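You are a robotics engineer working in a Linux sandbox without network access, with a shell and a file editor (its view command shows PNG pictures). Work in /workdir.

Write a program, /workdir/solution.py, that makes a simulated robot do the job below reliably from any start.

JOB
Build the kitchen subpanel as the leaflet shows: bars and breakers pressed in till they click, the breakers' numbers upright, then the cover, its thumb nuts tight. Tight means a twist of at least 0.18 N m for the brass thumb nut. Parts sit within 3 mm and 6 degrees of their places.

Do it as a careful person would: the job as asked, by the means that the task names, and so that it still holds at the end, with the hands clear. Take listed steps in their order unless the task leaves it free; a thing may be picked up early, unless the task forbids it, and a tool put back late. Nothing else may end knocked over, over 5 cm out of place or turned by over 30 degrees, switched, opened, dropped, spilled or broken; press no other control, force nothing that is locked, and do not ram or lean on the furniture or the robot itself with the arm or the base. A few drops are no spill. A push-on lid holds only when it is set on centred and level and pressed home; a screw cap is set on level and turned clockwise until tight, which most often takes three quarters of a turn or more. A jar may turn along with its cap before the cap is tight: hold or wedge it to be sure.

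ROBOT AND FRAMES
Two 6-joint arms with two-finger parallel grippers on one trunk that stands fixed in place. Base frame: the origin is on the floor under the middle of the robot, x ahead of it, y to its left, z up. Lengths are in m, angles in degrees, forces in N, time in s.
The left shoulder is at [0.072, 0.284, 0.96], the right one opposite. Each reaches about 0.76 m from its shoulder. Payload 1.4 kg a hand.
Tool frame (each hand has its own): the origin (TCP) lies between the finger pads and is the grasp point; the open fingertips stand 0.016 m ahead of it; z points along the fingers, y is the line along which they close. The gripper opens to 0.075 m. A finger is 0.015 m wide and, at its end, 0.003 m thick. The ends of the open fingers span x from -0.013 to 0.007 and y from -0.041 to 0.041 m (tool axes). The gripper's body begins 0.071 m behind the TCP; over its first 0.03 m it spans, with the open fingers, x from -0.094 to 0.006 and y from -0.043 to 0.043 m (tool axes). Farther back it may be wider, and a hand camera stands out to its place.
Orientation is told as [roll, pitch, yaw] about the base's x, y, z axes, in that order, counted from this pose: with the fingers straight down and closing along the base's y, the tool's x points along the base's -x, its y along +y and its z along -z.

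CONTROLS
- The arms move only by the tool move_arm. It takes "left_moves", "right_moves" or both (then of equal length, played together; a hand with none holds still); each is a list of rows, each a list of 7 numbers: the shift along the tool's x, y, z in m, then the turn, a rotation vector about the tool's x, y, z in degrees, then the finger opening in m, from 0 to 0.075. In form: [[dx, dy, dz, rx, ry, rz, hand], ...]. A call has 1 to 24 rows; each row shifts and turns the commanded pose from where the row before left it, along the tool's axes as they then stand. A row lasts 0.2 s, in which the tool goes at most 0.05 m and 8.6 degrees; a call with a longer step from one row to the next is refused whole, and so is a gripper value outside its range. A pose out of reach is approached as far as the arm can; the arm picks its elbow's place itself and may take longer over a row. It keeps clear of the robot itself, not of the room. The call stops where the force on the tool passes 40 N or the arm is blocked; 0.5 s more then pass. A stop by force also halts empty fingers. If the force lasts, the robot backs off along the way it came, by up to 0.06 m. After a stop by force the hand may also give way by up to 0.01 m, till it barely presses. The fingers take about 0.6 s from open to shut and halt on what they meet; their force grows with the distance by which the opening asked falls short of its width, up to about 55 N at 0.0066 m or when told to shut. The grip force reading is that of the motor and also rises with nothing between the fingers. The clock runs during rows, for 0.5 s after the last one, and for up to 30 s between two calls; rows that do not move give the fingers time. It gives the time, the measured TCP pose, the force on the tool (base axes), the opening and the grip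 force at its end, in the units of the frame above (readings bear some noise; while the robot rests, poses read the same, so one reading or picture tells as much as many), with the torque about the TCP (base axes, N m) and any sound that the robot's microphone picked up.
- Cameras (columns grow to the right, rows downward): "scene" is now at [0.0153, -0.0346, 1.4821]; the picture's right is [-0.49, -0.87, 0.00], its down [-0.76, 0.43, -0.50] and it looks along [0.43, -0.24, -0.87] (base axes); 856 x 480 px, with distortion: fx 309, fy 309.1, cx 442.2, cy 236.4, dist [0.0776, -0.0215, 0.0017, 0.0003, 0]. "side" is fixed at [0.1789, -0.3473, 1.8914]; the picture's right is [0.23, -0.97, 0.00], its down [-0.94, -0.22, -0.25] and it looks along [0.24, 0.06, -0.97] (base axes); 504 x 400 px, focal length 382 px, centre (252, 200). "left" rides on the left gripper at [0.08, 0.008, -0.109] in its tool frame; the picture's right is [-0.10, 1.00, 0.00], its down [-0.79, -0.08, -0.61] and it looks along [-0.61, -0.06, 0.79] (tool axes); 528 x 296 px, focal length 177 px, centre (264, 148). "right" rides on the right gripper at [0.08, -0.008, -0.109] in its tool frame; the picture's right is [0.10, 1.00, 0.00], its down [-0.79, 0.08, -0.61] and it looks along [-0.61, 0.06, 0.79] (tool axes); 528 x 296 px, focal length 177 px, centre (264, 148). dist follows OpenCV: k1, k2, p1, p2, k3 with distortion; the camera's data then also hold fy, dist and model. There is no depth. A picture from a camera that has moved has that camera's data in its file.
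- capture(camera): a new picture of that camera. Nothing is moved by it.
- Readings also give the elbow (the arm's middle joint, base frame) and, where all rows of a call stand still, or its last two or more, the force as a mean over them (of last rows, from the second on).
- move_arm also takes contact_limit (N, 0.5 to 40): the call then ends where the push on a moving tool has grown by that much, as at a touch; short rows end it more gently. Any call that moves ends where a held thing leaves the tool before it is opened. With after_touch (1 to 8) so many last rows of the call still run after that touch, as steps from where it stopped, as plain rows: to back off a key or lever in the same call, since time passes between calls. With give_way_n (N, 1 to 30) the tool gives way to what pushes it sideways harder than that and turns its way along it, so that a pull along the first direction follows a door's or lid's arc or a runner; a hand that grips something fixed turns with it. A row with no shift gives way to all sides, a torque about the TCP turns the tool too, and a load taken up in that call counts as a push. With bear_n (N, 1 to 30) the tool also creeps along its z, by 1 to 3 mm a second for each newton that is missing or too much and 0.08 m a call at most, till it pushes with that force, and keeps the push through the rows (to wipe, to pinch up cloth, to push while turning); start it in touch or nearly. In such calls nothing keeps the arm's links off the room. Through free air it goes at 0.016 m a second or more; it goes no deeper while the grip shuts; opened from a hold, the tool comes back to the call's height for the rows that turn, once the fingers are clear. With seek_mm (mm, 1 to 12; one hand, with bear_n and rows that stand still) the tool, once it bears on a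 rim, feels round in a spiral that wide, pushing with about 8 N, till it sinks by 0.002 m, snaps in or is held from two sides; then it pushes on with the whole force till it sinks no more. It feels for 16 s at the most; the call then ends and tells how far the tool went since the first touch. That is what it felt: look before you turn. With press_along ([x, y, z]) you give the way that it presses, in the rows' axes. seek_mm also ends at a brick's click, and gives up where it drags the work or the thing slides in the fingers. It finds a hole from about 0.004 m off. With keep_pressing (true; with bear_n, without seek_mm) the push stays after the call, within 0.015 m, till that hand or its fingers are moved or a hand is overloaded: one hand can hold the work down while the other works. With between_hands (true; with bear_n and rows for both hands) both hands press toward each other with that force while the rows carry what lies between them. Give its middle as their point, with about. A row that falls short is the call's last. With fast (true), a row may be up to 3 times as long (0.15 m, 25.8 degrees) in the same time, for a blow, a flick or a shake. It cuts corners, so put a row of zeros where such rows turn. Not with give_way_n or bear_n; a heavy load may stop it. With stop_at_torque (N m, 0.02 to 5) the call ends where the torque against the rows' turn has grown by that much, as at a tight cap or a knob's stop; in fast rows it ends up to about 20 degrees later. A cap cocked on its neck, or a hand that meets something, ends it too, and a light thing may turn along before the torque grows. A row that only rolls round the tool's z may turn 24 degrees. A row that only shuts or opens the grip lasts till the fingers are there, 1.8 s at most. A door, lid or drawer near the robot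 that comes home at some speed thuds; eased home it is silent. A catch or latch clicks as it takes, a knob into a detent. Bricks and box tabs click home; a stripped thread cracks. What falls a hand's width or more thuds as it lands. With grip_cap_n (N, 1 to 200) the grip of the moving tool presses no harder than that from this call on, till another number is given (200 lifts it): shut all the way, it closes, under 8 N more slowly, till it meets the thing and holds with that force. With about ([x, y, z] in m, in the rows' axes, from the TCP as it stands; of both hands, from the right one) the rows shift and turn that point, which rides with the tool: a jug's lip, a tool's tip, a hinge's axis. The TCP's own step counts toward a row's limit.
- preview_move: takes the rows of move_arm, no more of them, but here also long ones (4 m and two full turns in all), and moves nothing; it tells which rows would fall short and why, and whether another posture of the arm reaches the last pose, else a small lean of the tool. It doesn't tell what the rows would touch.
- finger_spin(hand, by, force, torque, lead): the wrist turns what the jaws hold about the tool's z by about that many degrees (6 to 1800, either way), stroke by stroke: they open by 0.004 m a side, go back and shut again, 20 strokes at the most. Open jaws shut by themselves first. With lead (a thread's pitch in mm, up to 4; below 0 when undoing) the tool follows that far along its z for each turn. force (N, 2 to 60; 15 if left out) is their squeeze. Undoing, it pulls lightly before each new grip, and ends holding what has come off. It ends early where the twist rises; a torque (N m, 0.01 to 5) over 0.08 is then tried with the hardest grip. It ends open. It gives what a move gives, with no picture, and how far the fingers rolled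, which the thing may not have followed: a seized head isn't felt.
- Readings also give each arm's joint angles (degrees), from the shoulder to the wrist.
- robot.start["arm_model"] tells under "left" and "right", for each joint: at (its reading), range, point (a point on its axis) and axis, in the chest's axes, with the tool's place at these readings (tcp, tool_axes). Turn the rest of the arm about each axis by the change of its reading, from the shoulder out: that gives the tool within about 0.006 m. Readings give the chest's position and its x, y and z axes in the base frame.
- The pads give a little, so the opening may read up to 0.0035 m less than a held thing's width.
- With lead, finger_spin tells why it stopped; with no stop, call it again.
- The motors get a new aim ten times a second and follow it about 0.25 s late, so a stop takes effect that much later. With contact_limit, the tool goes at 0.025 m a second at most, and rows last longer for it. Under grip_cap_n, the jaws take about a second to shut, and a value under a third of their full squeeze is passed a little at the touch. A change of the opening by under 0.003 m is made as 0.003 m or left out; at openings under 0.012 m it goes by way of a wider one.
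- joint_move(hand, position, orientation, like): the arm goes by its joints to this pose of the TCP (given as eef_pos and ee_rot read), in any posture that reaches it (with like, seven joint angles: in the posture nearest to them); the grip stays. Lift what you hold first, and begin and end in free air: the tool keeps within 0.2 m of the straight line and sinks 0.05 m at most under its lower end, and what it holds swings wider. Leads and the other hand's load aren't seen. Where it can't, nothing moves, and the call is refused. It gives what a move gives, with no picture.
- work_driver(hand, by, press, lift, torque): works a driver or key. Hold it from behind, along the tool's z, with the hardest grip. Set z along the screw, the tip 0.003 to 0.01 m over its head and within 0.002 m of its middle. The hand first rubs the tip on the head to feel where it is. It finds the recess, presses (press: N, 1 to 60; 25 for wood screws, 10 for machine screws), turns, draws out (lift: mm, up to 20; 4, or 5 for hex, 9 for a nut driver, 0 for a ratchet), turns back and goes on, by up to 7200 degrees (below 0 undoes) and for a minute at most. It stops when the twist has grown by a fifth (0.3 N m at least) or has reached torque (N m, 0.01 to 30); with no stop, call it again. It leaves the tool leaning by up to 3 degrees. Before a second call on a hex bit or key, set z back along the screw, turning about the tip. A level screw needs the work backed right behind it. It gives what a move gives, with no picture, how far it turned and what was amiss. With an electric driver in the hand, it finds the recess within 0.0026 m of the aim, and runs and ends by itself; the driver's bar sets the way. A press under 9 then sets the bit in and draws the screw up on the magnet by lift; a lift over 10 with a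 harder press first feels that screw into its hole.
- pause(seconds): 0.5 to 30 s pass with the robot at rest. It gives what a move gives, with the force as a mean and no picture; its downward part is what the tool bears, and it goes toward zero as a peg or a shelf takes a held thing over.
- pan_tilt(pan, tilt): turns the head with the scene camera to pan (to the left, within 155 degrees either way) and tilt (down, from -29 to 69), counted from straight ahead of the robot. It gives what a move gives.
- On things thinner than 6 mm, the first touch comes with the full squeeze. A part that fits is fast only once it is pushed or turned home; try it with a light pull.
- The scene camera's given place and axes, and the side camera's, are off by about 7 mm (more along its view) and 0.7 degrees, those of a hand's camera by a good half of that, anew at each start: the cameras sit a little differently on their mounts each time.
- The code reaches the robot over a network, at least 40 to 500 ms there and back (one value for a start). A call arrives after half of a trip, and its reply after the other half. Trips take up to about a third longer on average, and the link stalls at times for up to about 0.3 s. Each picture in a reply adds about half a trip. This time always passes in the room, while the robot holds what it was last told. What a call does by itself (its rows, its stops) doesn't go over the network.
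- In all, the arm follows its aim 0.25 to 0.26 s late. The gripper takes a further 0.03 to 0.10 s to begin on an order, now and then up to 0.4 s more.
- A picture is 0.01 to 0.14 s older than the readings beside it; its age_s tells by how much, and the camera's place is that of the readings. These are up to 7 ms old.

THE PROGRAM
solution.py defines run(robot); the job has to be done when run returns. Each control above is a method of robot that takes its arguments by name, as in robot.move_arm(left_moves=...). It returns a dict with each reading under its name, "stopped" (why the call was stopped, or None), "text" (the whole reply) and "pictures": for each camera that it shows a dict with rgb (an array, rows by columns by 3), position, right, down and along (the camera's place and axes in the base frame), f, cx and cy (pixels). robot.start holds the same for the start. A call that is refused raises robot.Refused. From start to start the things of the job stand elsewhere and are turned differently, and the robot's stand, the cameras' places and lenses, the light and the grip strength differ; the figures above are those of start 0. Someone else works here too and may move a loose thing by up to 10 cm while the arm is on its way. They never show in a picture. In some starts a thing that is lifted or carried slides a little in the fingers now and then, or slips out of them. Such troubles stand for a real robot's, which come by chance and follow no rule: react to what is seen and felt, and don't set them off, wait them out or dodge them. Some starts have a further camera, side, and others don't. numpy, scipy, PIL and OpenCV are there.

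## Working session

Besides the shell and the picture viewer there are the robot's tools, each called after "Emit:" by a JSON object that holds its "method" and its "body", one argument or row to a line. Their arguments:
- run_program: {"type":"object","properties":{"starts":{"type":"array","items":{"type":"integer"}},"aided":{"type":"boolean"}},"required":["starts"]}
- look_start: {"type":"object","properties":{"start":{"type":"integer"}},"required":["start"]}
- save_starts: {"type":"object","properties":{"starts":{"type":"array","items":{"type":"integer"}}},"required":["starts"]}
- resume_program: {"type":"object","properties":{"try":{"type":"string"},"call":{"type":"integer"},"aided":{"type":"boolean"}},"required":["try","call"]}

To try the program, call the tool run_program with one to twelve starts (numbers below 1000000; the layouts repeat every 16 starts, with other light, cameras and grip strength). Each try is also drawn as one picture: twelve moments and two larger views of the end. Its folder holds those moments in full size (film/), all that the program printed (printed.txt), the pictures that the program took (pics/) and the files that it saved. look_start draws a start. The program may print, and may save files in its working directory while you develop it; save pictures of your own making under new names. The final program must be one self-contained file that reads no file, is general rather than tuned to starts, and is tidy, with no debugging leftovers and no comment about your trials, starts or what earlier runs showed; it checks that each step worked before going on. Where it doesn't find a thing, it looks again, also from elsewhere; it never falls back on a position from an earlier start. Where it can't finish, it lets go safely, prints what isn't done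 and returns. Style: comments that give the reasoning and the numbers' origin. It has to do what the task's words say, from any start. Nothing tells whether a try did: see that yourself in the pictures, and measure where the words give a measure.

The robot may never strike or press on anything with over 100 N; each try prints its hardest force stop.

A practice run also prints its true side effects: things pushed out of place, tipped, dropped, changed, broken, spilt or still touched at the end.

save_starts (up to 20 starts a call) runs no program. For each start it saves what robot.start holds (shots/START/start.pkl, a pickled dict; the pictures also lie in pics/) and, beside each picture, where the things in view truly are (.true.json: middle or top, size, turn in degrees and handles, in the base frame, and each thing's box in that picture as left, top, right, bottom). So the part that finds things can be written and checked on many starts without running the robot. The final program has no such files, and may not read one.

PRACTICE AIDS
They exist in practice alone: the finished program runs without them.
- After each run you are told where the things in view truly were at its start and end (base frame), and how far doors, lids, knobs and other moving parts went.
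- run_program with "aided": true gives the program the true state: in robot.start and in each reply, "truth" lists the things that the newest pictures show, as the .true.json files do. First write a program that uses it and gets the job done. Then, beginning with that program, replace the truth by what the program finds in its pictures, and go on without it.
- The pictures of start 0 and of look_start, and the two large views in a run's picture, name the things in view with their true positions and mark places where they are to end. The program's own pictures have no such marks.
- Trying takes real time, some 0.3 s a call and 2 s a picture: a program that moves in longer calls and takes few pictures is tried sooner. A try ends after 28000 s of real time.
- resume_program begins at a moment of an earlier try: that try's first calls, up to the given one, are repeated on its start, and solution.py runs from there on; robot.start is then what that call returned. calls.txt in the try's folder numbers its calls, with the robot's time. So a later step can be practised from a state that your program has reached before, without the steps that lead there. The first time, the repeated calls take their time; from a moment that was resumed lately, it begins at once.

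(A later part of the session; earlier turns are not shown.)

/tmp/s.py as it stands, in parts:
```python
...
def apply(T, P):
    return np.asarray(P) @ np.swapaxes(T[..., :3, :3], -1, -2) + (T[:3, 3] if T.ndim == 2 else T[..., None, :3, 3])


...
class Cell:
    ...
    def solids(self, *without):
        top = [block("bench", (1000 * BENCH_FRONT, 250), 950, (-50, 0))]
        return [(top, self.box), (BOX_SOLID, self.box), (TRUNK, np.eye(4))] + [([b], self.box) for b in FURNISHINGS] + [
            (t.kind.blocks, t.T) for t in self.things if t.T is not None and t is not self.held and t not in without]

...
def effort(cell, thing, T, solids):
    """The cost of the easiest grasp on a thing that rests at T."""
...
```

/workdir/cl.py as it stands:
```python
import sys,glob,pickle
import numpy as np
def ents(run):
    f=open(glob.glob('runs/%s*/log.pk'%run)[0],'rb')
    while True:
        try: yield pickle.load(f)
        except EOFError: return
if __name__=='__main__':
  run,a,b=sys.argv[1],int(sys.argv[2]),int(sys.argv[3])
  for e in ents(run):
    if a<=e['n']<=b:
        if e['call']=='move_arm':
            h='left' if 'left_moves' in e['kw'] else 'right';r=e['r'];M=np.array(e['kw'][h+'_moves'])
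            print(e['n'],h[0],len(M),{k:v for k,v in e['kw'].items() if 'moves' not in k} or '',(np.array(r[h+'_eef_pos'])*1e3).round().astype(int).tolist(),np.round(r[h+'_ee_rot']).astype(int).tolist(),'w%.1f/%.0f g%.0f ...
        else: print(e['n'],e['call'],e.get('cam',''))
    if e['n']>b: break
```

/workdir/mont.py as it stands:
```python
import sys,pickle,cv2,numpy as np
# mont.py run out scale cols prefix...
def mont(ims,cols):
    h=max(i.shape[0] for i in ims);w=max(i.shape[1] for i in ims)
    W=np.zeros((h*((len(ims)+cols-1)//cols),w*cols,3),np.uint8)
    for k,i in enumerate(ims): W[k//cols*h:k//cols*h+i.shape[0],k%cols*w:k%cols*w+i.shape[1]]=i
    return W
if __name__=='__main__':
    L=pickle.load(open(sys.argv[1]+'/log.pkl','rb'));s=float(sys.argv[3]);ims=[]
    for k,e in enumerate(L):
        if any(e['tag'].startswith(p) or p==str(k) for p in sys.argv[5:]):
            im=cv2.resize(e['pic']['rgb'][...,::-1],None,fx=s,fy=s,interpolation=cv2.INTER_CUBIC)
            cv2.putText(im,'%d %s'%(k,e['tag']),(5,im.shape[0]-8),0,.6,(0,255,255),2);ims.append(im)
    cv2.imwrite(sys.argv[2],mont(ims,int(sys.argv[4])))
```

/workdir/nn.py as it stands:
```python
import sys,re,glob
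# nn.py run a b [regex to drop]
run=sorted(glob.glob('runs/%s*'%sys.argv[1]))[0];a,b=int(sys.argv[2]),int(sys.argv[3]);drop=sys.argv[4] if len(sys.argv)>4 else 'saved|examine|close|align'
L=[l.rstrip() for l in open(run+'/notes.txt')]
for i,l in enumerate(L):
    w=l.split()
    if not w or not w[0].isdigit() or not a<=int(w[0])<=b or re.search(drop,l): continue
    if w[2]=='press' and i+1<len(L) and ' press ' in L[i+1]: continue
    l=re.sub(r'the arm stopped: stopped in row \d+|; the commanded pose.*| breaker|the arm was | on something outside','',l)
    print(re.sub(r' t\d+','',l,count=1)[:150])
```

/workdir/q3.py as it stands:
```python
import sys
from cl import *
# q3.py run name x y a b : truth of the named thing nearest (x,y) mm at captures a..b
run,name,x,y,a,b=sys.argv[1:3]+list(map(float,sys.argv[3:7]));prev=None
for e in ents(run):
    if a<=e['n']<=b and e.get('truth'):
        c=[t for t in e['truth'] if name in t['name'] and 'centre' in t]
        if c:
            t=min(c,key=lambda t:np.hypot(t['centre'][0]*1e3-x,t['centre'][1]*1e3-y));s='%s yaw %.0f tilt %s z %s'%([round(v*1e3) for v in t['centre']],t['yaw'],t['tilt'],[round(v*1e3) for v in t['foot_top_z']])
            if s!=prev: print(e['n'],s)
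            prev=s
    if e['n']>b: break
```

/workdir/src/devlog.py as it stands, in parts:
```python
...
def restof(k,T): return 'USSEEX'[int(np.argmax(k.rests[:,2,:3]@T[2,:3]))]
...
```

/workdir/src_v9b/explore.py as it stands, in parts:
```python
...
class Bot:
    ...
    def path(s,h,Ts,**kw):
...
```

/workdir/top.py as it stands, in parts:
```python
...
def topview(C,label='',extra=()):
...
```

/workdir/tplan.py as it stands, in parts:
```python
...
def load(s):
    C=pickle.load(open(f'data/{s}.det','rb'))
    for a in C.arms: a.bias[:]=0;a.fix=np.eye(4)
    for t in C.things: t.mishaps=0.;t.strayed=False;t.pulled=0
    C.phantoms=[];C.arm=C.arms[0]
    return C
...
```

```bash
cd /workdir; python nn.py 042_start62 166 250 'saved|next' | cut -c1-150 | head -40; grep -h drawn runs/04[12]*/notes.txt | head -20; cat src/parts.py; cat tw.py | head -30
```

```text
166 plan neutral bar S[403 213]-lz40/50-E-rx60/30-U-lx20/20-U
169 examine neutral bar [0.84 0.58 0.63 0.27 0.84 0.36 0.37 0.61 0.65 0.20 0.05] [0.84 0.46 0.46 0.18 0.84 0.60 0.59 0.27 0.21 0.18 0.17] [1076] 4 Tru
169 close located 556 0.56 [-0.1 -1.9 1.4] [0.1 0.0 0.1]
174 gripped [0.2 -0.1 0.2 -0.0 -0.2 0.1] w 22.9 of 24.0, open 44 [0 0 20]
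175 carry to 0 0.0
177 watch [16.1 -1.7 33.9 0.2 -4.9 -0.1] held 0.67 [-0.0 0.0 -0.1 0.0 -0.5 0.0]  2518 0.74 T[0.2 -0.5 1.1]
182 down [15.7 -3.4 41.3 -4.9 -2.6 0.0] [16.5 -1.9 47.4 -8.5 -0.9 0.3] [17.5 -1.9 53.2 -9.3 -1.1 0.4]
184 plan neutral bar E[448 89]-rx60/30-U-lx20/20-U
188 examine neutral bar [0.03 0.13 0.12 0.08 -0.04] [0.09 0.19 0.21 0.21 0.22] [2214] 2 False [-30 0 16 0 21 -0] lead 0.25
188 examine neutral bar [0.03 -0.10 -0.32 0.53 -0.07 -0.27 -0.83 -0.41 -1.01 0.15 -0.52 0.16 -0.76] [0.09 0.34 0.24 0.66 0.33 0.29 0.27 0.25 0.20 0.38
188 close located 922 0.61 [0.3 -1.8 -0.8] [-0.1 -1.2 -0.6]
188 replan [-33.2 28.0 0.1 -0.2 -0.2 90.0] inf
188 plan neutral bar S[447 56]-ry50/40-U-rx20/20-U
191 examine neutral bar [0.50 0.08 -0.08 0.04 0.19 -0.13 -0.03 -0.53 -0.55 0.17 0.29 -0.18] [0.63 0.27 0.29 0.41 0.45 0.58 0.14 0.27 0.31 0.41 0.52 0.
191 close located 795 0.65 [-1.2 -0.9 0.1] [0.0 -1.8 -0.4]
197 gripped [-13.1 4.6 -1.2 0.3 -1.6 0.4] w 74.4 of 70.0, open 75 [0 0 20]
199 SETBACK neutral bar the fingers missed
201 plan neutral bar S[447 56]-ry50/40-U-rx20/20-U
204 examine neutral bar [0.52 0.40 0.56 0.31 0.27 -0.10 0.52 -0.10 0.48 0.02 0.14 -0.27] [0.63 0.47 0.31 0.52 0.43 0.59 0.63 0.59 0.21 0.28 0.23 0.38]
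204 close located 828 0.66 [-0.8 -0.6 -0.1] [-0.1 -1.1 -0.3]
210 gripped [-13.7 6.6 -1.5 -1.5 -3.5 0.2] w 74.4 of 70.0, open 75 [0 0 20]
212 SETBACK neutral bar the fingers missed
214 plan neutral bar S[448 56]-ry50/40-U-rx20/20-U
217 examine neutral bar [0.65 0.06 0.17 0.29 0.20 -0.36 0.41 0.44 -0.04] [0.64 0.38 0.39 0.43 0.39 0.51 0.53 0.48 0.35] [1964] 0 True [0 -0 1 -2 -0 -0
217 close located 905 0.68 [-0.5 0.8 0.3] [-0.1 -1.7 -0.7]
225 gripped [-13.5 5.4 -2.6 -0.7 -0.9 0.9] w 74.4 of 70.0, open 75 [0 0 20]
227 SETBACK neutral bar the fingers missed
229 plan neutral bar S[446 56]-ry50/40-U-rx20/20-U
232 examine neutral bar [0.65 0.07 1.01 0.61 0.17 0.11 -0.41 0.41 0.37 0.60 1.01 0.60] [0.65 0.36 0.85 0.39 0.36 0.42 0.49 0.54 0.43 0.52 0.86 0.56] [
232 close located 888 0.70 [-1.0 -1.0 -0.2] [-0.2 -0.8 -0.3]
238 gripped [0.6 -1.3 0.4 0.1 -0.1 -0.2] w 69.2 of 70.0, open 75 [0 0 20]
239 carry to 0 0.0
242 watch [10.7 -12.5 24.4 -4.3 -2.3 -0.1] held 0.75 [0.5 0.1 0.1 0.0 0.8 0.1]  0 0.00 T[5.8 -4.2 1.6]
246 down [-0.2 0.8 0.3 0.0 -0.3 -0.2] [-1.3 1.1 -1.1 -0.1 -0.2 0.2] [-1.8 1.4 -0.2 0.1 -0.1 0.1]
248 plan neutral bar U[396 -479]-rx20/20-U
208 t395 drawn 0.3
from hand import *

# The box, measured in close pictures (mm). Its frame: middle of its foot, x away from the robot, y to the left.
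PITCH, TRAY_FLOOR, POCKET_FLOOR, RIM, STUD_TIP = 25.4, 14, 24, 62, 78
STUDS = [(x, y) for x in (82, -82) for y in (132, -132)]
POCKETS = [(68, 0, 50), (-68, 58, 35), (-68, -58, 35)]  # middle, and half the length of its bar


def box_blocks():
    blocks = frame("steel", 100, 150, (0, RIM), 3)
    blocks += [block("floor", 97, 147, (0, 3)), block("black", 43, 131.6, (3, TRAY_FLOOR))]
    blocks += frame("black", 43, 131.6, (TRAY_FLOOR, 17.5), 4.4) + frame("black", 43, 131.6, (17.5, 20.3), 0.6)
    for x, y in STUDS:
        sx, sy = np.sign(x), np.sign(y)
        blocks += [block("steel", (67 * sx, 97 * sx), (117 * sy, 147 * sy), (RIM - 2, RIM)), disc("tin", x, y, 2.8, (RIM, STUD_TIP))]
    for x, y, half in POCKETS:
        xs, ys = (x - 10.8, x + 10.8), (y - half - 4, y + half + 4)
        blocks += [block("black", xs, ys, (3, POCKET_FLOOR))]
        blocks += frame("black", xs, ys, (POCKET_FLOOR, 24.6), 3.3) + frame("black", xs, ys, (24.6, 27.5), 0.6)
    blocks += [block("copper", (3.8, 24.2), 125.4, (TRAY_FLOOR, TRAY_FLOOR + 0.3))]
    return blocks + [block("copper", 22.5, (y - 0.8, y + 0.8), (TRAY_FLOOR, 26.7)) for y in (np.arange(10) - 4.5) * PITCH]


BOX = Shape(box_blocks(), 0.004)
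NOSE = 61  # the height of a breaker's coloured top


def breaker_blocks(paint, poles):
    """A breaker in its own frame: middle of its foot, x from the toggle towards the number."""
    half, toggle = poles * PITCH / 2 - 0.4, 5.3 + (poles - 1) * PITCH / 2
    return [block("body", 38, half, (0, 45)), block(paint, 20, half, (45, NOSE)), block("black", (-12.8, -5.6), toggle, (NOSE, 69))] + [
        disc("brass", -29, (k - (poles - 1) / 2) * PITCH, 3.5, (45, 45.5)) for k in range(poles)]


def bar_blocks(paint, screw, half):
    """A bar along y, with a screw on top and a hole across every 10 mm."""
    ys = np.arange(10 - half, half, 10)
    return [block("black", 7, half, (0, 7.8)), block(paint, 7, half, (7.8, 24))] + [disc(screw, 0, y, 3.4, (24, 26)) for y in ys] + [
        block("hole", 7.1, (y - 2.1, y + 2.1), (13.7, 17.9), 0) for y in ys]


def cover_blocks():
    blocks = [block("steel", (22.3 * s, 100 * s), 150, (0, 2)) for s in (-1, 1)]
    blocks += [block("steel", 22.3, (128.7 * s, 150 * s), (0, 2)) for s in (-1, 1)]
    blocks += [block("body", (34.5 * s, 45.5 * s), 24.5, (2, 19.5)) for s in (-1, 1)]
    blocks += [block("yellow", (58, 88), 55, (2, 2.1)), block("white", (-88, -58), 55, (2, 2.1))]
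    return blocks + [disc("bench", x, y, 3.8, (2, 2.1)) for x, y in STUDS]


def nut_blocks():
    return [disc("nut", 0, 0, 8, (0, 3.6)), disc("nut", 0, 0, 13, (3.6, 15)), disc("hole", 0, 0, 3.3, (15, 15.1))]
"""errors of the held part's believed pose in the box, along and across the line of sight"""
from heldset import *
def go(kind,variant,starts=None,verbose=True):
    allr=[]
    for f in sorted(glob.glob('data/w_%s_*.pk'%kind)):
        if starts and f[-5:-3] not in starts: continue
        groups={}
        for blob,e in pickle.load(open(f,'rb')):
            C,arm,cam=load(blob,e);t=C.held;p=apply(inv(C.box),apply(arm.tool()@inv(C.grasp),t.kind.middle))
            if abs(p[0])>.11 or abs(p[1])>.16 or p[2]>.125: continue
            variant(C,arm,cam,e)
            m=apply(arm.tool()@inv(C.grasp),t.kind.middle)
            c=[apply(C.box@inv(TRUEBOX(C)),x['centre']) for x in e['truth'] if t.name.split()[0] in x['name'] and 'centre' in x]
            d=min([x-m for x in c],key=np.linalg.norm)*1e3 if c else np.full(3,99)
            if np.linalg.norm(d)>15: continue
            s=m-cam.T[:3,3];s/=np.linalg.norm(s);r=np.cross(s,(0,0,1));r/=np.linalg.norm(r);u=np.cross(r,s)
            groups.setdefault((t.name[:2],arm.hand[0],round(p[0]/.07),round(p[1]/.05)),[]).append((d@s,d@r,d@u,-np.degrees(np.arcsin(s[2])),C.slid,*d))
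        o=''
        for k,v in groups.items():
            v=np.array(v);allr+=list(v);o+=' %s%s%d%+d e%.0f%s'%(*k,v[:,3].mean(),fmt(np.median(v[:,:3],0)))+('s' if v[:,4].any() else '')
        if verbose: print(f[-5:-3],o)
    v=np.array(allr);print(kind,len(v),'mean',fmt(v[:,:3].mean(0)),'sd',fmt(v[:,:3].std(0)),'xyz mean',fmt(v[:,5:].mean(0)),'sd',fmt(v[:,5:].std(0)),'hor rms %.2f p95 %.1f'%(np.sqrt((v[:,5:7]**2).sum(1).mean()),np.percentile(np.hypot(v[:,5],v[:,6]),95)))
def base(C,arm,cam,e): refit_held(C,arm,cam);C.locate(arm,cam)
if __name__=='__main__':
    for k in sys.argv[1:]: go(k,base,verbose=k in('nut','cover'))
```

```bash
cd /workdir; python st2.py 042_start62 175 184 | cut -c1-220; cat st2.py; cat src/kin.py | sed -n 40,116p
```

```text
176 19 dt 4.9 read [ -6.6  43.3  15.9 -74.4 -50.  102.7] cmd-read [ 0.2  1.7 -0.3  0.2 -0.7  0.2] minspare 157.1 end 157.1 maxrow [ 0.6  6.9  3.5 10.7  3.4  6. ]
178 2 dt 2.3 read [ -6.2  44.   15.5 -74.3 -52.2 102.8] cmd-read [-0.2  4.   0.1  0.6  1.2  0. ] minspare 157.1 end 157.1 maxrow [0.  1.5 0.  0.2 0.2 0. ]
179 1 dt 0.9 read [ -6.1  43.8  15.5 -74.2 -52.4 102.7] cmd-read [-0.1  1.6  0.1  0.2  0.   0.2] minspare 157.1 end 157.1 maxrow 
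180 8 dt 2.3 read [ -5.6  45.1  14.4 -73.  -55.4 102.6] cmd-read [-0.7  5.7  1.2 -1.   3.   0.2] minspare 157.1 end 157.1 maxrow [0.  0.8 0.  0.  0.  0. ]
181 4 dt 1.5 read [ -4.6  46.3  13.1 -71.3 -59.2 102.3] cmd-read [-1.   6.8  1.7 -1.   5.2  0.2] minspare 154.4 end 154.4 maxrow [0.4 1.2 0.4 0.8 0.8 0.1]
182 2 dt 1.2 read [ -4.4  45.8  13.1 -71.1 -60.  102.4] cmd-read [-0.2  1.9  0.2 -0.1  0.7 -0.2] minspare 149.7 end 149.7 maxrow [0.5 2.7 0.7 0.6 2.6 0.1]
183 1 dt 1.5 read [ -4.4  45.7  13.1 -71.2 -60.  102.3] cmd-read [-0.3  2.   0.2  0.   0.7 -0. ] minspare 149.7 end 149.7 maxrow 
184 4 dt 1.5 read [ -0.7  41.4  10.3 -57.7 -60.7  95.5] cmd-read [ 0.3 -0.1 -0.4  1.1 -0.2 -0.9] minspare 139.0 end 139.0 maxrow [1.  1.2 0.9 3.7 0.1 2. ]
import sys;sys.path[:0]=['src','.']
from cl import *
from kin import *
np.set_printoptions(precision=1,suppress=True,linewidth=150)
run,a,b=sys.argv[1],int(sys.argv[2]),int(sys.argv[3]);T=None
for e in ents(run):
    if a<=e['n']<=b and e['call']=='move_arm':
        h='left' if 'left_moves' in e['kw'] else 'right';r=e['r'];M=np.array(e['kw'][h+'_moves']);q=reading(r,h)
        if T is None: T=forward(h,q);t=r['t'];continue
        W=[]
        for m in M: T=T@pose(m[:3],expm(rad(m[3:6])));W.append(T)
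        j,s=inverse(h,np.array(W))
        print(e['n'],len(M),'dt %.1f'%(r['t']-t),'read',np.degrees(q),'cmd-read',np.degrees(j[-1]-q),'minspare %.1f end %.1f'%(s.min()*1e3,s[-1]*1e3),'maxrow',np.degrees(np.abs(np.diff(j,axis=0)).max(0)) if len(M)>1 else '');t=r['t']
    if e['n']>b: break

def expm(v):
    return cv2.Rodrigues(np.asarray(v, float))[0]


def logm(R):
    return Rotation.from_matrix(R).as_rotvec()


def twist(v):
    return pose(v[:3], expm(v[3:6]))


DOWN = np.diag([-1.0, 1.0, -1.0])
BASE = {"left": np.array([0.06, 0.3, 0.96]), "right": np.array([0.06, -0.3, 0.96])}
SHOULDER, UPPER, FORE, WRIST, HAND, CRANK = 0.02, 0.264, (0.245, 0.06), 0.074, 0.1663, 0.044
AXES = (2, 1, 1, 1, 0, 2)
LOW = rad([-148, -88, -88, -178, -88, -118])
HIGH = rad([148, 118, 85, -2, 88, 118])


def chain(hand, a):
    """Frames of the six joints and of the tool."""
    a = np.asarray(a, float)
    T, out = np.eye(4), []
    for k, p in enumerate([BASE[hand], (SHOULDER, 0, 0), (0, 0, UPPER), (FORE[0], 0, FORE[1]), (0, 0, -WRIST), (0, 0, 0)]):
        T = T @ pose(p, rot(AXES[k], a[..., k]))
        out.append(T)
    return out + [T @ pose((-CRANK, 0, -HAND), DOWN)]


def forward(hand, a):
    return chain(hand, a)[-1]


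def jacobian(hand, a, point=(0, 0, 0)):
    """The shift of a point (tool frame) and the turn, in the base's axes, per radian of each joint."""
    frames = chain(hand, a)
    tip = (frames[-1][..., :3, :3] @ np.asarray(point, float)[..., None])[..., 0] + frames[-1][..., :3, 3]
    return np.stack([np.concatenate([np.cross(F[..., :3, k], tip - F[..., :3, 3]), F[..., :3, k]], -1) for F, k in zip(frames, AXES)], -1)


def offset(A, B, point=(0, 0, 0)):
    """The shift of a point and the turn, in the base's axes, from pose A to pose B."""
    return np.r_[apply(B, point) - apply(A, point), logm(B[:3, :3] @ A[:3, :3].T)]


def inverse(hand, T):
    """Joint angles for tool poses, and the reach left over in m (below 0: out of reach)."""
    R = T[..., :3, :3] @ DOWN
    W = T[..., :3, 3] + R @ np.array([CRANK, 0, HAND]) - BASE[hand]
    a1 = np.arctan2(W[..., 1], W[..., 0])
    M = rot(2, -a1) @ R
    a5 = -np.arcsin(np.clip(M[..., 1, 2], -1, 1))
    phi = np.arctan2(M[..., 0, 2], M[..., 2, 2])
    a6 = np.arctan2(M[..., 1, 0], M[..., 1, 1])
    r = np.hypot(W[..., 0], W[..., 1]) - SHOULDER + WRIST * np.sin(phi)
    z = W[..., 2] + WRIST * np.cos(phi)
    fore, d = np.hypot(*FORE), np.hypot(r, z)
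    bend = np.arccos(np.clip((d * d - UPPER ** 2 - fore ** 2) / (2 * UPPER * fore), -1, 1))
    a2 = np.arctan2(r, z) - np.arctan2(fore * np.sin(bend), UPPER + fore * np.cos(bend))
    a3 = bend - np.arctan2(*FORE)
    return np.stack([a1, a2, a3, phi - a2 - a3, a5, a6], -1), UPPER + fore - d


def tool_pose(reply, hand):
    R = Rotation.from_euler("xyz", reply[hand + "_ee_rot"], degrees=True).as_matrix() @ DOWN
    return pose(reply[hand + "_eef_pos"], R)


def reading(reply, hand):
    """The joint angles in a reply. Angles come rounded to 0.1 degree and the place to 0.1 mm, so all are weighed together."""
    q, s = reply[hand + "_joint angles"], 1 if hand == "right" else -1
    q = rad([s * q[0], q[1], q[3] - 90, q[4] - 90, -s * (q[5] - 90), -s * q[6]])
    weights = np.repeat([rad(0.1) / 0.0001, 1], 3)
    J = jacobian(hand, q) * weights[:, None]
    return q + np.linalg.solve(J.T @ J + np.eye(6), J.T @ (offset(forward(hand, q), tool_pose(reply, hand)) * weights))
```

```bash
cd /workdir; cat heldset.py | head -30; cat mx.py; python mx.py 2 0.6 042_start62:177 042_start62:188 042_start62:191 042_start62:232; python q3.py 042_start62 neutral 0.47 0.1 166 240 | head -20
```

```text
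import sys,os,pickle,glob
os.environ['OPENBLAS_NUM_THREADS']='1'
sys.path[:0]=['/workdir/src','/workdir']
from work import *
import dev
cv2.setNumThreads(1)
def load(blob,e):
    C=pickle.loads(blob);[t.__dict__.setdefault('lead',0.) for t in C.things];arm=C.arms[e['cam']=='right'];arm.robot=dev.Replay(e);return C,arm,arm.picture()
def truth_in_tool(C,arm,cam,e):
    """true centre in the tool frame, whether the box was located"""
    ok=C.locate(arm,cam) is not None;t=C.held;tool=arm.tool();m=apply(tool@inv(C.anchor),t.kind.middle)
    c=[apply(C.box@inv(TRUEBOX(C)),x['centre']) for x in e['truth'] if t.name.split()[0] in x['name'] and 'centre' in x]
    return (apply(inv(tool),min(c,key=lambda c:np.linalg.norm(c-m))) if c else None),ok
if __name__=='__main__':
    out=[]
    for f in sorted(glob.glob('data/held_*.pk')):
        for pics in pickle.load(open(f,'rb')):
            G=None;cs=[]
            for blob,e in pics:
                C,arm,cam=load(blob,e);G=C.anchor if G is None else G;C.anchor=G
                c,ok=truth_in_tool(C,arm,cam,e)
                if c is not None: cs.append((e['n'],c-apply(inv(G),C.held.kind.middle),ok,-arm.tool()[2,:3]))
            if cs:
                out.append((f[-5:-3],C.held.name,G,cs))
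                good=[c for c in cs if c[2]] or cs;d=good[0][1]
                if np.hypot(d[0],d[2])>.0055: print(f[-5:-3],cs[0][0],C.held.name[:5],'xyz'[np.abs(G[:3,1]).argmax()],' '.join(fmt(c[1]*1e3,0)+'?'*(not c[2]) for c in cs[:3]),'g0',fmt(-(C.held.T@G)[2,[0,2]],1),'g',fmt(cs[0][3][[0,2]],1),'pad-mid',fmt((apply(inv(G),C.held.kind.middle)-PAD)[[0,2]]*1e3,0))
    pickle.dump(out,open('data/heldtruth.pk','wb'));print(len(out))
def snaps(run):
    S={};f=open(glob.glob('runs/%s*/snap.pk'%run)[0],'rb')
    while True:
import sys,cv2,glob
from mont import mont
# mx.py cols scale RUN:n ... (nearest picture at or before n)
s=float(sys.argv[2]);ims=[]
for a in sys.argv[3:]:
    r,n=a.split(':');run=sorted(glob.glob('runs/%s*'%r))[0]
    n=max(k for k in (int(f.split('/')[-1][:-4]) for f in glob.glob(run+'/m/*.jpg')) if k<=int(n))
    ims.append(cv2.resize(cv2.imread('%s/m/%d.jpg'%(run,n)),(int(1056*s),int(480*s)),interpolation=cv2.INTER_AREA))
cv2.imwrite('v/a.png',mont(ims,int(sys.argv[1])))
169 [426, 206, 737] yaw 171 tilt 90 z [730, 744]
177 [467, 83, 799] yaw -177 tilt 94 z [763, 835]
188 [470, 39, 737] yaw -90 tilt 90 z [730, 744]
217 [468, 39, 737] yaw -92 tilt 90 z [730, 744]
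232 [464, 37, 737] yaw -93 tilt 90 z [730, 744]
```

View /workdir/v/a.png

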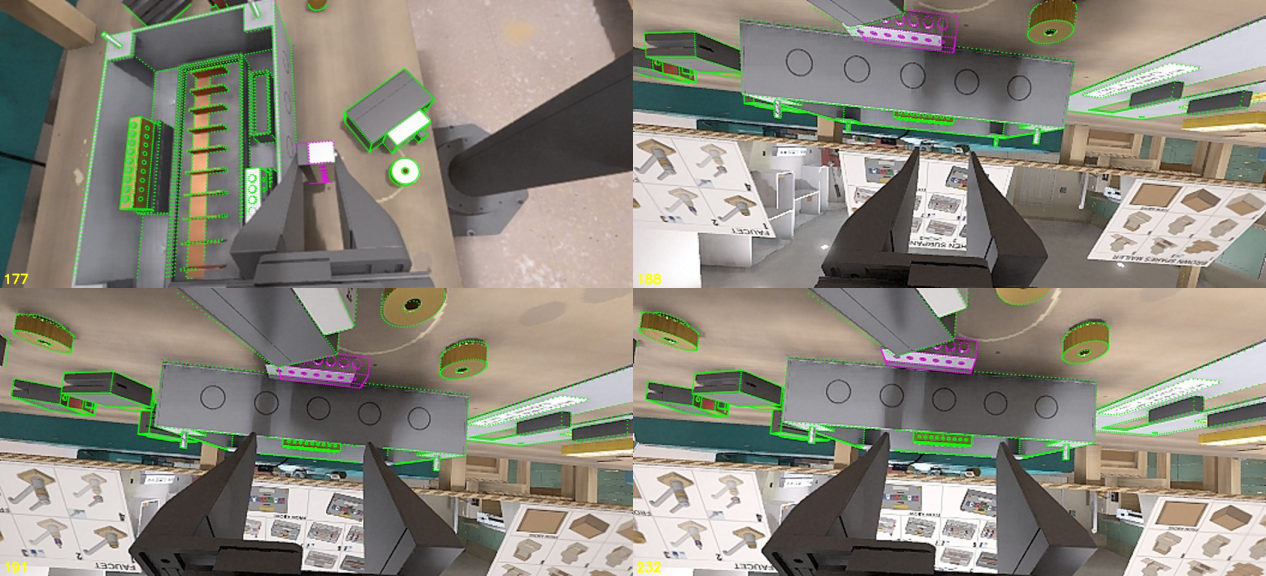

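```bash
cd /workdir; cat tfar.py; cat top.py | head -40; cat mkw.py | head -5; cat tplan.py | head -40
```

```text
from tplan import *
for s in sys.argv[1:]:
    C=load(s);t=max((t for t in C.things if 'neutral' in t.name),key=lambda t:t.middle[0]);print(s,t.middle,C.box[:3,3])
    solids=C.solids(t);P=pulls(t.kind,t.T,solids);starts=np.unique(np.array([p[1] for p in P]).round(4),axis=0)
    print(len(P),len(starts))
    yaws,leans,rolls=rad(np.mgrid[-45:46:5,20:71:2.5,-120:121:10].reshape(3,-1))
    for p in starts:
      for arm in C.arms:
        R=rot(2,np.arctan2(*(p-BASE[arm.hand])[1::-1])+yaws)@rot(1,-leans)@rot(2,rolls)@DOWN
        low=FINGERS[((R@FINGERS[:,:3].T)[:,2]-FINGERS[:,3]).argmin(1)];tips=low[:,:3]-low[:,3:4]*R[:,2]
        tools=pose(p-(R@tips[...,None])[...,0],R);q,sp=arm.solve(tools)
        mg=np.degrees(np.minimum(q-LOW,HIGH-q).min(-1));ok=np.nonzero((sp>0)&(mg>2)&(tips[:,2]>.01))[0]
        if not len(ok): continue
        gap=hand_gap(up(tools[ok],.003),0.,solids[1:])
        sc=np.minimum(gap*2,sp[ok]);k=ok[np.argsort(-sc)[:2]]
        print(fmt(p*1e3,0),arm.hand,[('ylr',fmt(np.degrees([yaws[i],leans[i],rolls[i]]),0),'sp%.0f mg%.0f gap%.0f'%(sp[i]*1e3,mg[i],gap[list(ok).index(i)]*1e3)) for i in k], 'dh %.1f'%drag_hand(C,p[None],solids)[0])
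import sys;sys.path[:0]=['/workdir/src','/workdir']
from work import *
K=620
def px(P): P=np.atleast_2d(P);return np.c_[(0.46-P[:,1])*K,(0.80-P[:,0])*K].round().astype(np.int32)
CO=np.indices((2,2,2)).reshape(3,-1).T
def topview(C,label='',extra=()):
    im=np.full((int(.52*K),int(1.06*K),3),235,np.uint8)
    def blocks(bl,T,col=None,fill=True):
        for b in sorted(bl,key=lambda b:apply(T,b[0]+CO*(b[1]-b[0]))[:,2].max()):
            h=cv2.convexHull(px(apply(T,b[0]+CO*(b[1]-b[0]))))
            if fill: cv2.fillConvexPoly(im,h,col or tuple(COLOURS[b[2],0][::-1]))
            else: cv2.polylines(im,[h],True,col,1)
    blocks(FURNISHINGS,C.box,(200,215,225));blocks(BOX_SOLID,C.box)
    for b in BASE.values():
        for r in (.5,.6,.7): cv2.circle(im,tuple(px(b)[0]),int(r*K),(170,170,170),1)
    for t in C.things:
        if t.T is not None and t is not C.held: blocks(t.kind.blocks,t.T);blocks(t.kind.blocks,t.T,(0,0,0),False)
    for t,T in extra: blocks(t.kind.blocks,T,(255,0,255),False)
    cv2.putText(im,label,(5,25),0,.8,(0,0,200),2);im[-1]=0;im[:,-1]=0
    return im
if __name__=='__main__':
    from tplan import load
    from mont import mont
    cv2.imwrite('v/a.png',mont([topview(load(s),s) for s in sys.argv[1:]],3))
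"""watch snapshots of a batch with their pictures -> data/w_<kind>_<start>.pk (first two of each carry and every 3rd after)"""
from heldset import *
from cl import ents
pre=sys.argv[1]
for run in sorted(glob.glob('runs/%s*'%pre)):
import sys,time,os;os.environ['OPENBLAS_NUM_THREADS']='1';sys.path[:0]=['/workdir/src']
import dev,pickle
from work import *
import work
def load(s):
    C=pickle.load(open(f'data/{s}.det','rb'))
    for a in C.arms: a.bias[:]=0;a.fix=np.eye(4)
    for t in C.things: t.mishaps=0.;t.strayed=False;t.pulled=0
    C.phantoms=[];C.arm=C.arms[0]
    return C
if __name__=='__main__':
 work.note=(lambda *a,**k:print("  ",*a)) if os.environ.get("V") else lambda *a,**k:None
 lo,hi=map(int,sys.argv[1].split(':'))
 for s in (sys.argv[2:]):
    C=load(s);t0=time.time();out=[];n=0
    for k,(name,S) in enumerate(LEAFLET[:hi]):
        S=C.box@S
        for it in range(12):
            cand=[t for t in C.things if t.name==name and not t.home and t.T is not None]
            if not cand: break
            t=cand[0]
            if k<lo: break
            m=choose(C,name,S)
            if m is None: out.append('NONE %s %s %s'%(name,restof(t.kind,t.T),fmt(apply(inv(C.box),t.middle)[:2]*1e3,0)));break
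            u=m.args[1];work.note(m.func.__name__,u.name,restof(u.kind,u.T),fmt(apply(inv(C.box),u.middle)[:2]*1e3,0),desc(u,m.args[2]) if m.func is transfer else '')
            if m.func is drag: out.append('pull %s%s'%(u.name,fmt((m.args[4]-m.args[3])[:2]*1e3,0)));u.T=m.args[2];u.pulled+=1
            elif m.args[3] is None: out.append('clear %s for %s'%(u.name,name));u.T=m.args[2][0][3];n+=1
            else: t=u;n+=len(m.args[2]);break
        if cand: t.T,t.home=S,True
    print(s,'%.0fs'%(time.time()-t0),n,out,flush=True)
```

```bash
cd /workdir; python - <<'E'
import sys;sys.path[:0]=['src','.']
from tplan import *
from top import topview
from mont import mont
for s in range(16):
    C=load(s);o=[]
    for t in C.things:
        if t.T is None: o.append('?'+t.name);continue
        p=apply(inv(C.box),t.middle);e=effort(C,t,t.T,C.solids(t))
        if e>3: o.append('%s%s%s e%.0f'%(t.name[:4],restof(t.kind,t.T),fmt(p[:2]*1e3,0),e))
    print(s,fmt(C.box[:2,3]*1e3,0),o)
cv2.imwrite('v/a.png',mont([topview(load(s),str(s)) for s in (3,8,9,11)],2))
E
```

```text
0 [540 -195] ['blueS[30 -393] einf', 'neutS[-1 171] einf', 'thumU[143 -103] einf']
1 [546 13] ['greeS[166 -79] einf']
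2 [541 6] ['red S[115 -192] einf', 'blueS[88 -469] einf']
3 [547 -110] ['red S[136 -309] einf', 'blueS[-53 -429] e5', 'blueS[65 -427] einf', 'neutS[185 6] einf']
4 [564 -59] ['greeS[154 -208] einf', 'red S[12 -406] einf', 'blueS[35 -205] einf']
5 [537 -3] ['red S[183 -74] einf', 'blueS[168 -205] einf', 'whitS[171 -358] einf']
6 [547 -2] ['red S[153 -414] einf', 'blueS[178 -294] einf', 'whitS[148 -173] einf', 'thumU[-38 -169] e3']
7 [543 106] ['red S[-108 -434] einf', 'blueS[137 -277] einf', 'whitS[145 -390] einf', 'neutS[146 -181] einf']
8 [605 -50] ['red S[150 -378] einf', 'red S[31 -353] einf', 'neutS[157 -63] einf']
9 [493 244] ['red S[125 -238] einf', 'whitS[136 -342] einf', 'neutS[132 -49] einf', 'thumU[2 -172] einf']
10 [557 -96] ['greeS[169 -246] einf', 'red S[164 -115] einf', 'red S[113 -399] einf', 'blueS[-49 -279] einf', 'whitS[-30 -205] einf']
11 [563 -8] ['red S[62 -442] einf', 'red U[142 -340] e3', 'grouS[169 -130] einf']
12 [553 -6] ['whitS[82 -441] einf']
13 [542 110] ['greeS[140 -178] einf', 'blueS[117 -305] einf', 'whitS[99 -423] einf']
14 [602 33] ['red S[45 -391] einf', 'thumU[1 -176] einf']Traceback (most recent call last):
  File "<stdin>", line 6, in <module>
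  File "/workdir/tplan.py", line 6, in load
    C=pickle.load(open(f'data/{s}.det','rb'))
                  ~~~~^^^^^^^^^^^^^^^^^^^^^^
FileNotFoundError: [Errno 2] No such file or directory: 'data/15.det'
```

View /workdir/v/a.png

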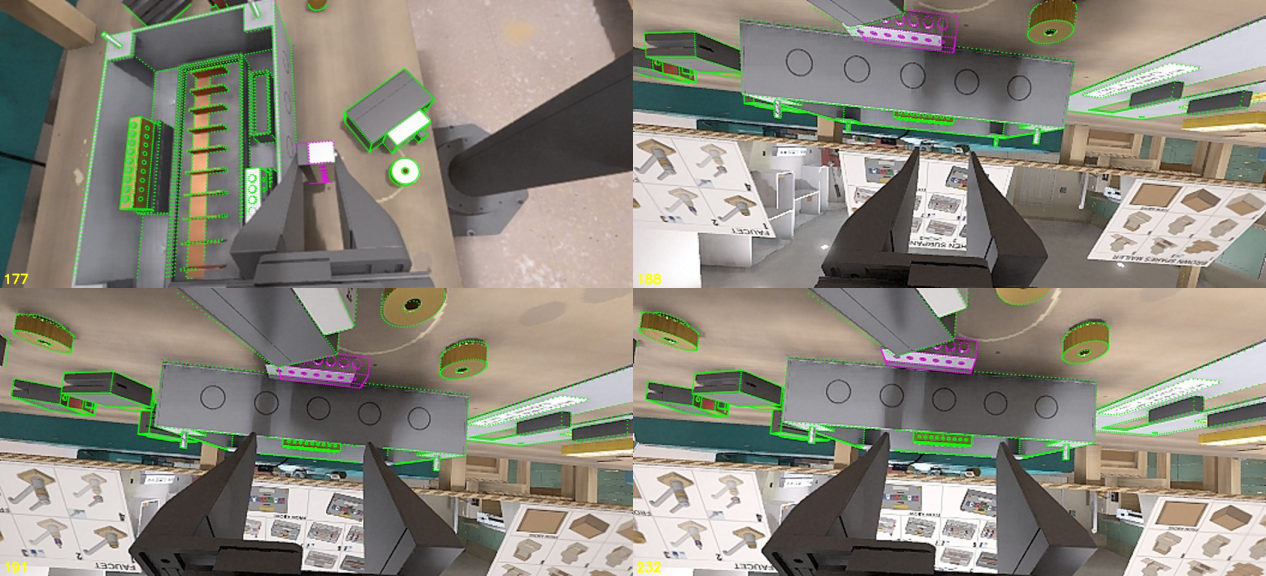

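```bash
cd /workdir; python - <<'E'
import sys;sys.path[:0]=['src','.']
from tplan import *
from top import topview
from mont import mont
cv2.imwrite('v/a.png',mont([topview(load(s),str(s)) for s in (3,8,9,11)],2))
E
python nn.py 042_start59 38 790 'saved|close|examine|next|watch|gripped|carry|down' | cut -c1-100 | awk 'NR<=40'; python q3.py 042_start59 ground 0.72 -0.13 38 790 | awk '{print $1,$2,$3,$4,$6}' | tr '\n' ';'
```

```text
38 missing []
38 plan green U[591 -231]-ry30/30-U
55 drag ground bar 2.4 right [713 -147] [-53 -91]
67 find ground bar True 1 [158 -137 7 -111 -29 -111]
67 drag ground bar 2.4 right [712 -147] [0 -45]
80 find ground bar True 2 [153 -128 7 -111 -29 -111]
80 drag ground bar 2.1 right [724 -169] [-45 -78]
91 find ground bar False 6 [186 -140 50 90 5 5]
111 find ground bar False 3 [225 -179 0 -0 -0 -122]
128 find ground bar True 1 [149 -119 7 -23 88 23]
128 plan blue U[589 -325]-ry30/30-U
147 drag ground bar 1.3 right [719 -160] [15 -26]
158 drag ground bar 1.3 right [738 -189] [-143 -83]
161 drag ground bar 4.0 right [720 -156] [-90 -156]
180 find ground bar False 2 [215 -160 50 -31 -109 109]
199 find ground bar False 5 [201 -192 50 -90 7 -7]
216 find ground bar False 6 [225 -185 0 -0 -0 -126]
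216 NO MOVE ground bar 1
233 find ground bar False 7 [237 -164 0 0 0 -80]
250 find ground bar True 1 [163 -150 7 -112 -28 -112]
250 drag ground bar 0.8 right [732 -192] [-156 -90]
266 find ground bar False 3 [213 -188 50 39 -103 -103]
283 find ground bar True 1 [162 -150 7 -112 -27 -112]
283 drag ground bar 0.7 right [731 -193] [-156 -90]
299 find ground bar False 6 [228 -194 0 -0 -0 -118]
316 find ground bar False 3 [206 -190 50 39 -103 -103]
333 find ground bar True 1 [161 -151 7 -113 -26 -113]
333 drag ground bar 0.6 right [729 -194] [-156 -90]
351 find ground bar False 7 [239 -182 0 0 0 -88]
368 find ground bar True 1 [160 -151 7 -113 -25 -113]
368 drag ground bar 0.6 right [728 -194] [-156 -90]
385 find ground bar False 7 [247 -180 7 88 55 -88]
402 find ground bar True 2 [160 -151 7 -114 -25 -114]
402 drag ground bar 0.6 right [728 -195] [-156 -90]
418 find ground bar False 4 [235 -182 0 0 0 -87]
435 find ground bar True 1 [159 -152 7 -18 89 18]
435 drag ground bar 0.6 right [726 -196] [-156 -90]
451 find ground bar False 2 [206 -193 50 37 -105 -105]
470 find ground bar False 0
487 find ground bar True 2 [157 -153 7 -115 -22 -115]
38 [720, -131, 737] 119;158 [726, -143, 737] 118;171 [725, -145, 737] 118;260 [724, -146, 737] 117;293 [723, -147, 737] 116;345 [722, -147, 737] 115;379 [722, -147, 737] 114;412 [721, -148, 737] 113;445 [720, -149, 737] 112;504 [718, -150, 737] 111;539 [717, -151, 737] 110;556 [716, -152, 737] 108;573 [715, -156, 737] 108;585 [714, -156, 737] 107;603 [713, -157, 737] 106;622 [712, -158, 737] 105;639 [711, -158, 737] 104;655 [711, -159, 737] 103;673 [710, -159, 737] 103;690 [709, -160, 737] 102;707 [708, -161, 737] 101;724 [705, -162, 737] 98;734 [704, -163, 737] 97;751 [603, -236, 737] 60;764 [439, -365, 809] -38;775 [428, -354, 780] -30;777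 [456, -388, 757] 151;
```

View /workdir/v/a.png

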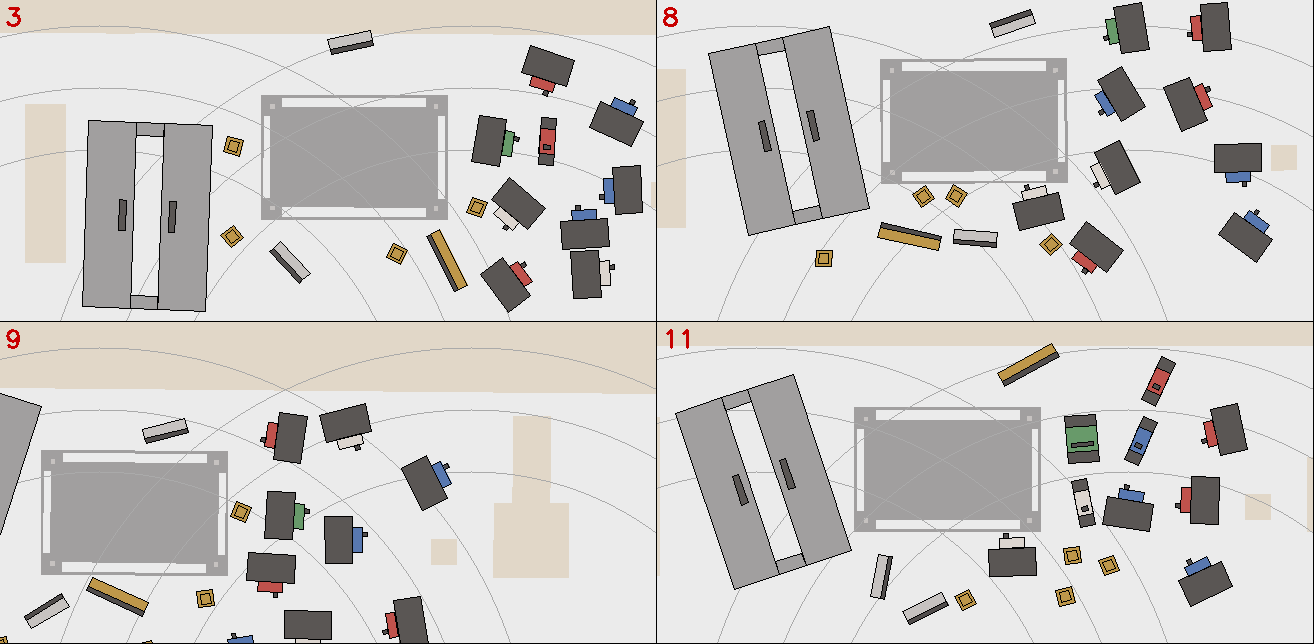

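```bash
cd /workdir; python nn.py 042_start59 55 67 'saved' | cut -c1-170; python nn.py 042_start59 333 351 'saved' | cut -c1-170; python st2.py 042_start59 335 346 | cut -c1-150; python mx.py 2 0.6 042_start59:60 042_start59:67 042_start59:337 042_start59:346
```

```text
55 next ground bar inf inf
55 drag ground bar 2.4 right [713 -147] [-53 -91]
58 examine ground bar [-0.59 -0.84 -0.69] [0.24 0.12 0.27] [236] 0 False [0 1 1 1 -0 -0] lead 0.04
58 examine ground bar [-0.61 -1.21 0.02 -1.20 -1.16 -0.85 -0.66 -1.23 -1.16 -0.35 -0.53 -1.17 -1.11 -1.04 -1.12] [0.24 0.05 0.24 0.04 0.12 0.12 0.27 0
67 find ground bar True 1 [158 -137 7 -111 -29 -111]
67 next ground bar inf inf
67 drag ground bar 2.4 right [712 -147] [0 -45]
333 find ground bar True 1 [161 -151 7 -113 -26 -113]
333 next ground bar inf inf
333 drag ground bar 0.6 right [729 -194] [-156 -90]
336 examine ground bar [0.80 0.56 0.54 0.25 0.24 0.34 0.24 0.24 0.24 -0.21 0.28 0.57] [0.78 0.72 0.70 0.36 0.26 0.42 0.26 0.37 0.25 0.18 0.26 0.73] [3
336 close  110 0.66 [0.6 0.3 -0.2] [0.7 0.6 -0.5]
345 examine ground bar [-1.38 -1.37 -1.38] [0.04 0.01 0.02] [2912] 0 False [0 -0 2 2 0 0] lead 0.25
345 examine ground bar [-1.38 -1.37 -1.38] [0.04 0.01 0.02] [2912] 0 False [0 -0 2 2 0 0] lead 0.25
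351 find ground bar False 7 [239 -182 0 0 0 -88]
337 3 dt 3.0 read [  9.   76.3 -37.7 -82.8 -12.3 -97.3] cmd-read [ 0.2 -0.1 -0.3 -0.3  0.2  0.2] minspare 28.5 end 28.5 maxrow [0.3 4.5 6.1 1.3 0.4 0.
338 2 dt 0.9 read [  9.   76.4 -37.9 -84.6 -12.  -97.2] cmd-read [ 0.2 -0.2 -0.1 -0.6  0.3  0.1] minspare 28.5 end 28.5 maxrow [0.  0.  0.  1.1 0.2 0.
339 3 dt 1.2 read [  9.   76.7 -38.2 -84.8 -12.  -97.2] cmd-read [ 0.2 -0.   0.1 -0.4  0.3  0.1] minspare 28.4 end 28.4 maxrow [0.  0.3 0.  0.  0.  0.
340 2 dt 0.9 read [  9.   77.1 -38.1 -85.  -12.  -97.2] cmd-read [ 0.2  0.   0.1 -0.2  0.3  0.1] minspare 28.4 end 28.4 maxrow [0. 0. 0. 0. 0. 0.]
341 8 dt 2.2 read [  9.   77.6 -38.6 -85.2 -12.  -97.1] cmd-read [ 0.3  1.6  1.7  3.9 -0.1  0.7] minspare 28.7 end 30.1 maxrow [0.  0.3 0.2 0.7 0.1 0.
342 23 dt 5.1 read [  -0.    50.5   25.9 -120.5   -5.3  -90.7] cmd-read [-0.3 -0.2  1.6  4.4 -0.7  0.6] minspare 38.1 end 197.3 maxrow [0.6 2.  4.2 2.
343 1 dt 0.8 read [   0.1   50.6   25.9 -120.6   -5.3  -90.9] cmd-read [ 0.2 -0.4  0.3 -0.  -0.1  0.1] minspare 192.5 end 192.5 maxrow 
344 3 dt 1.1 read [   0.8   39.5   32.8 -116.7   -6.   -91.2] cmd-read [ 0.5 -1.7  1.1 -0.1 -0.  -0.5] minspare 195.9 end 220.4 maxrow [0.3 4.  3.5 0.
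346 7 dt 3.1 read [  -8.5   45.7  -19.8  -34.7   17.6 -103.1] cmd-read [-0.1 -0.2 -0.5  0.5  1.   0.2] minspare 60.3 end 60.3 maxrow [ 1.4  1.   7.9 1
```

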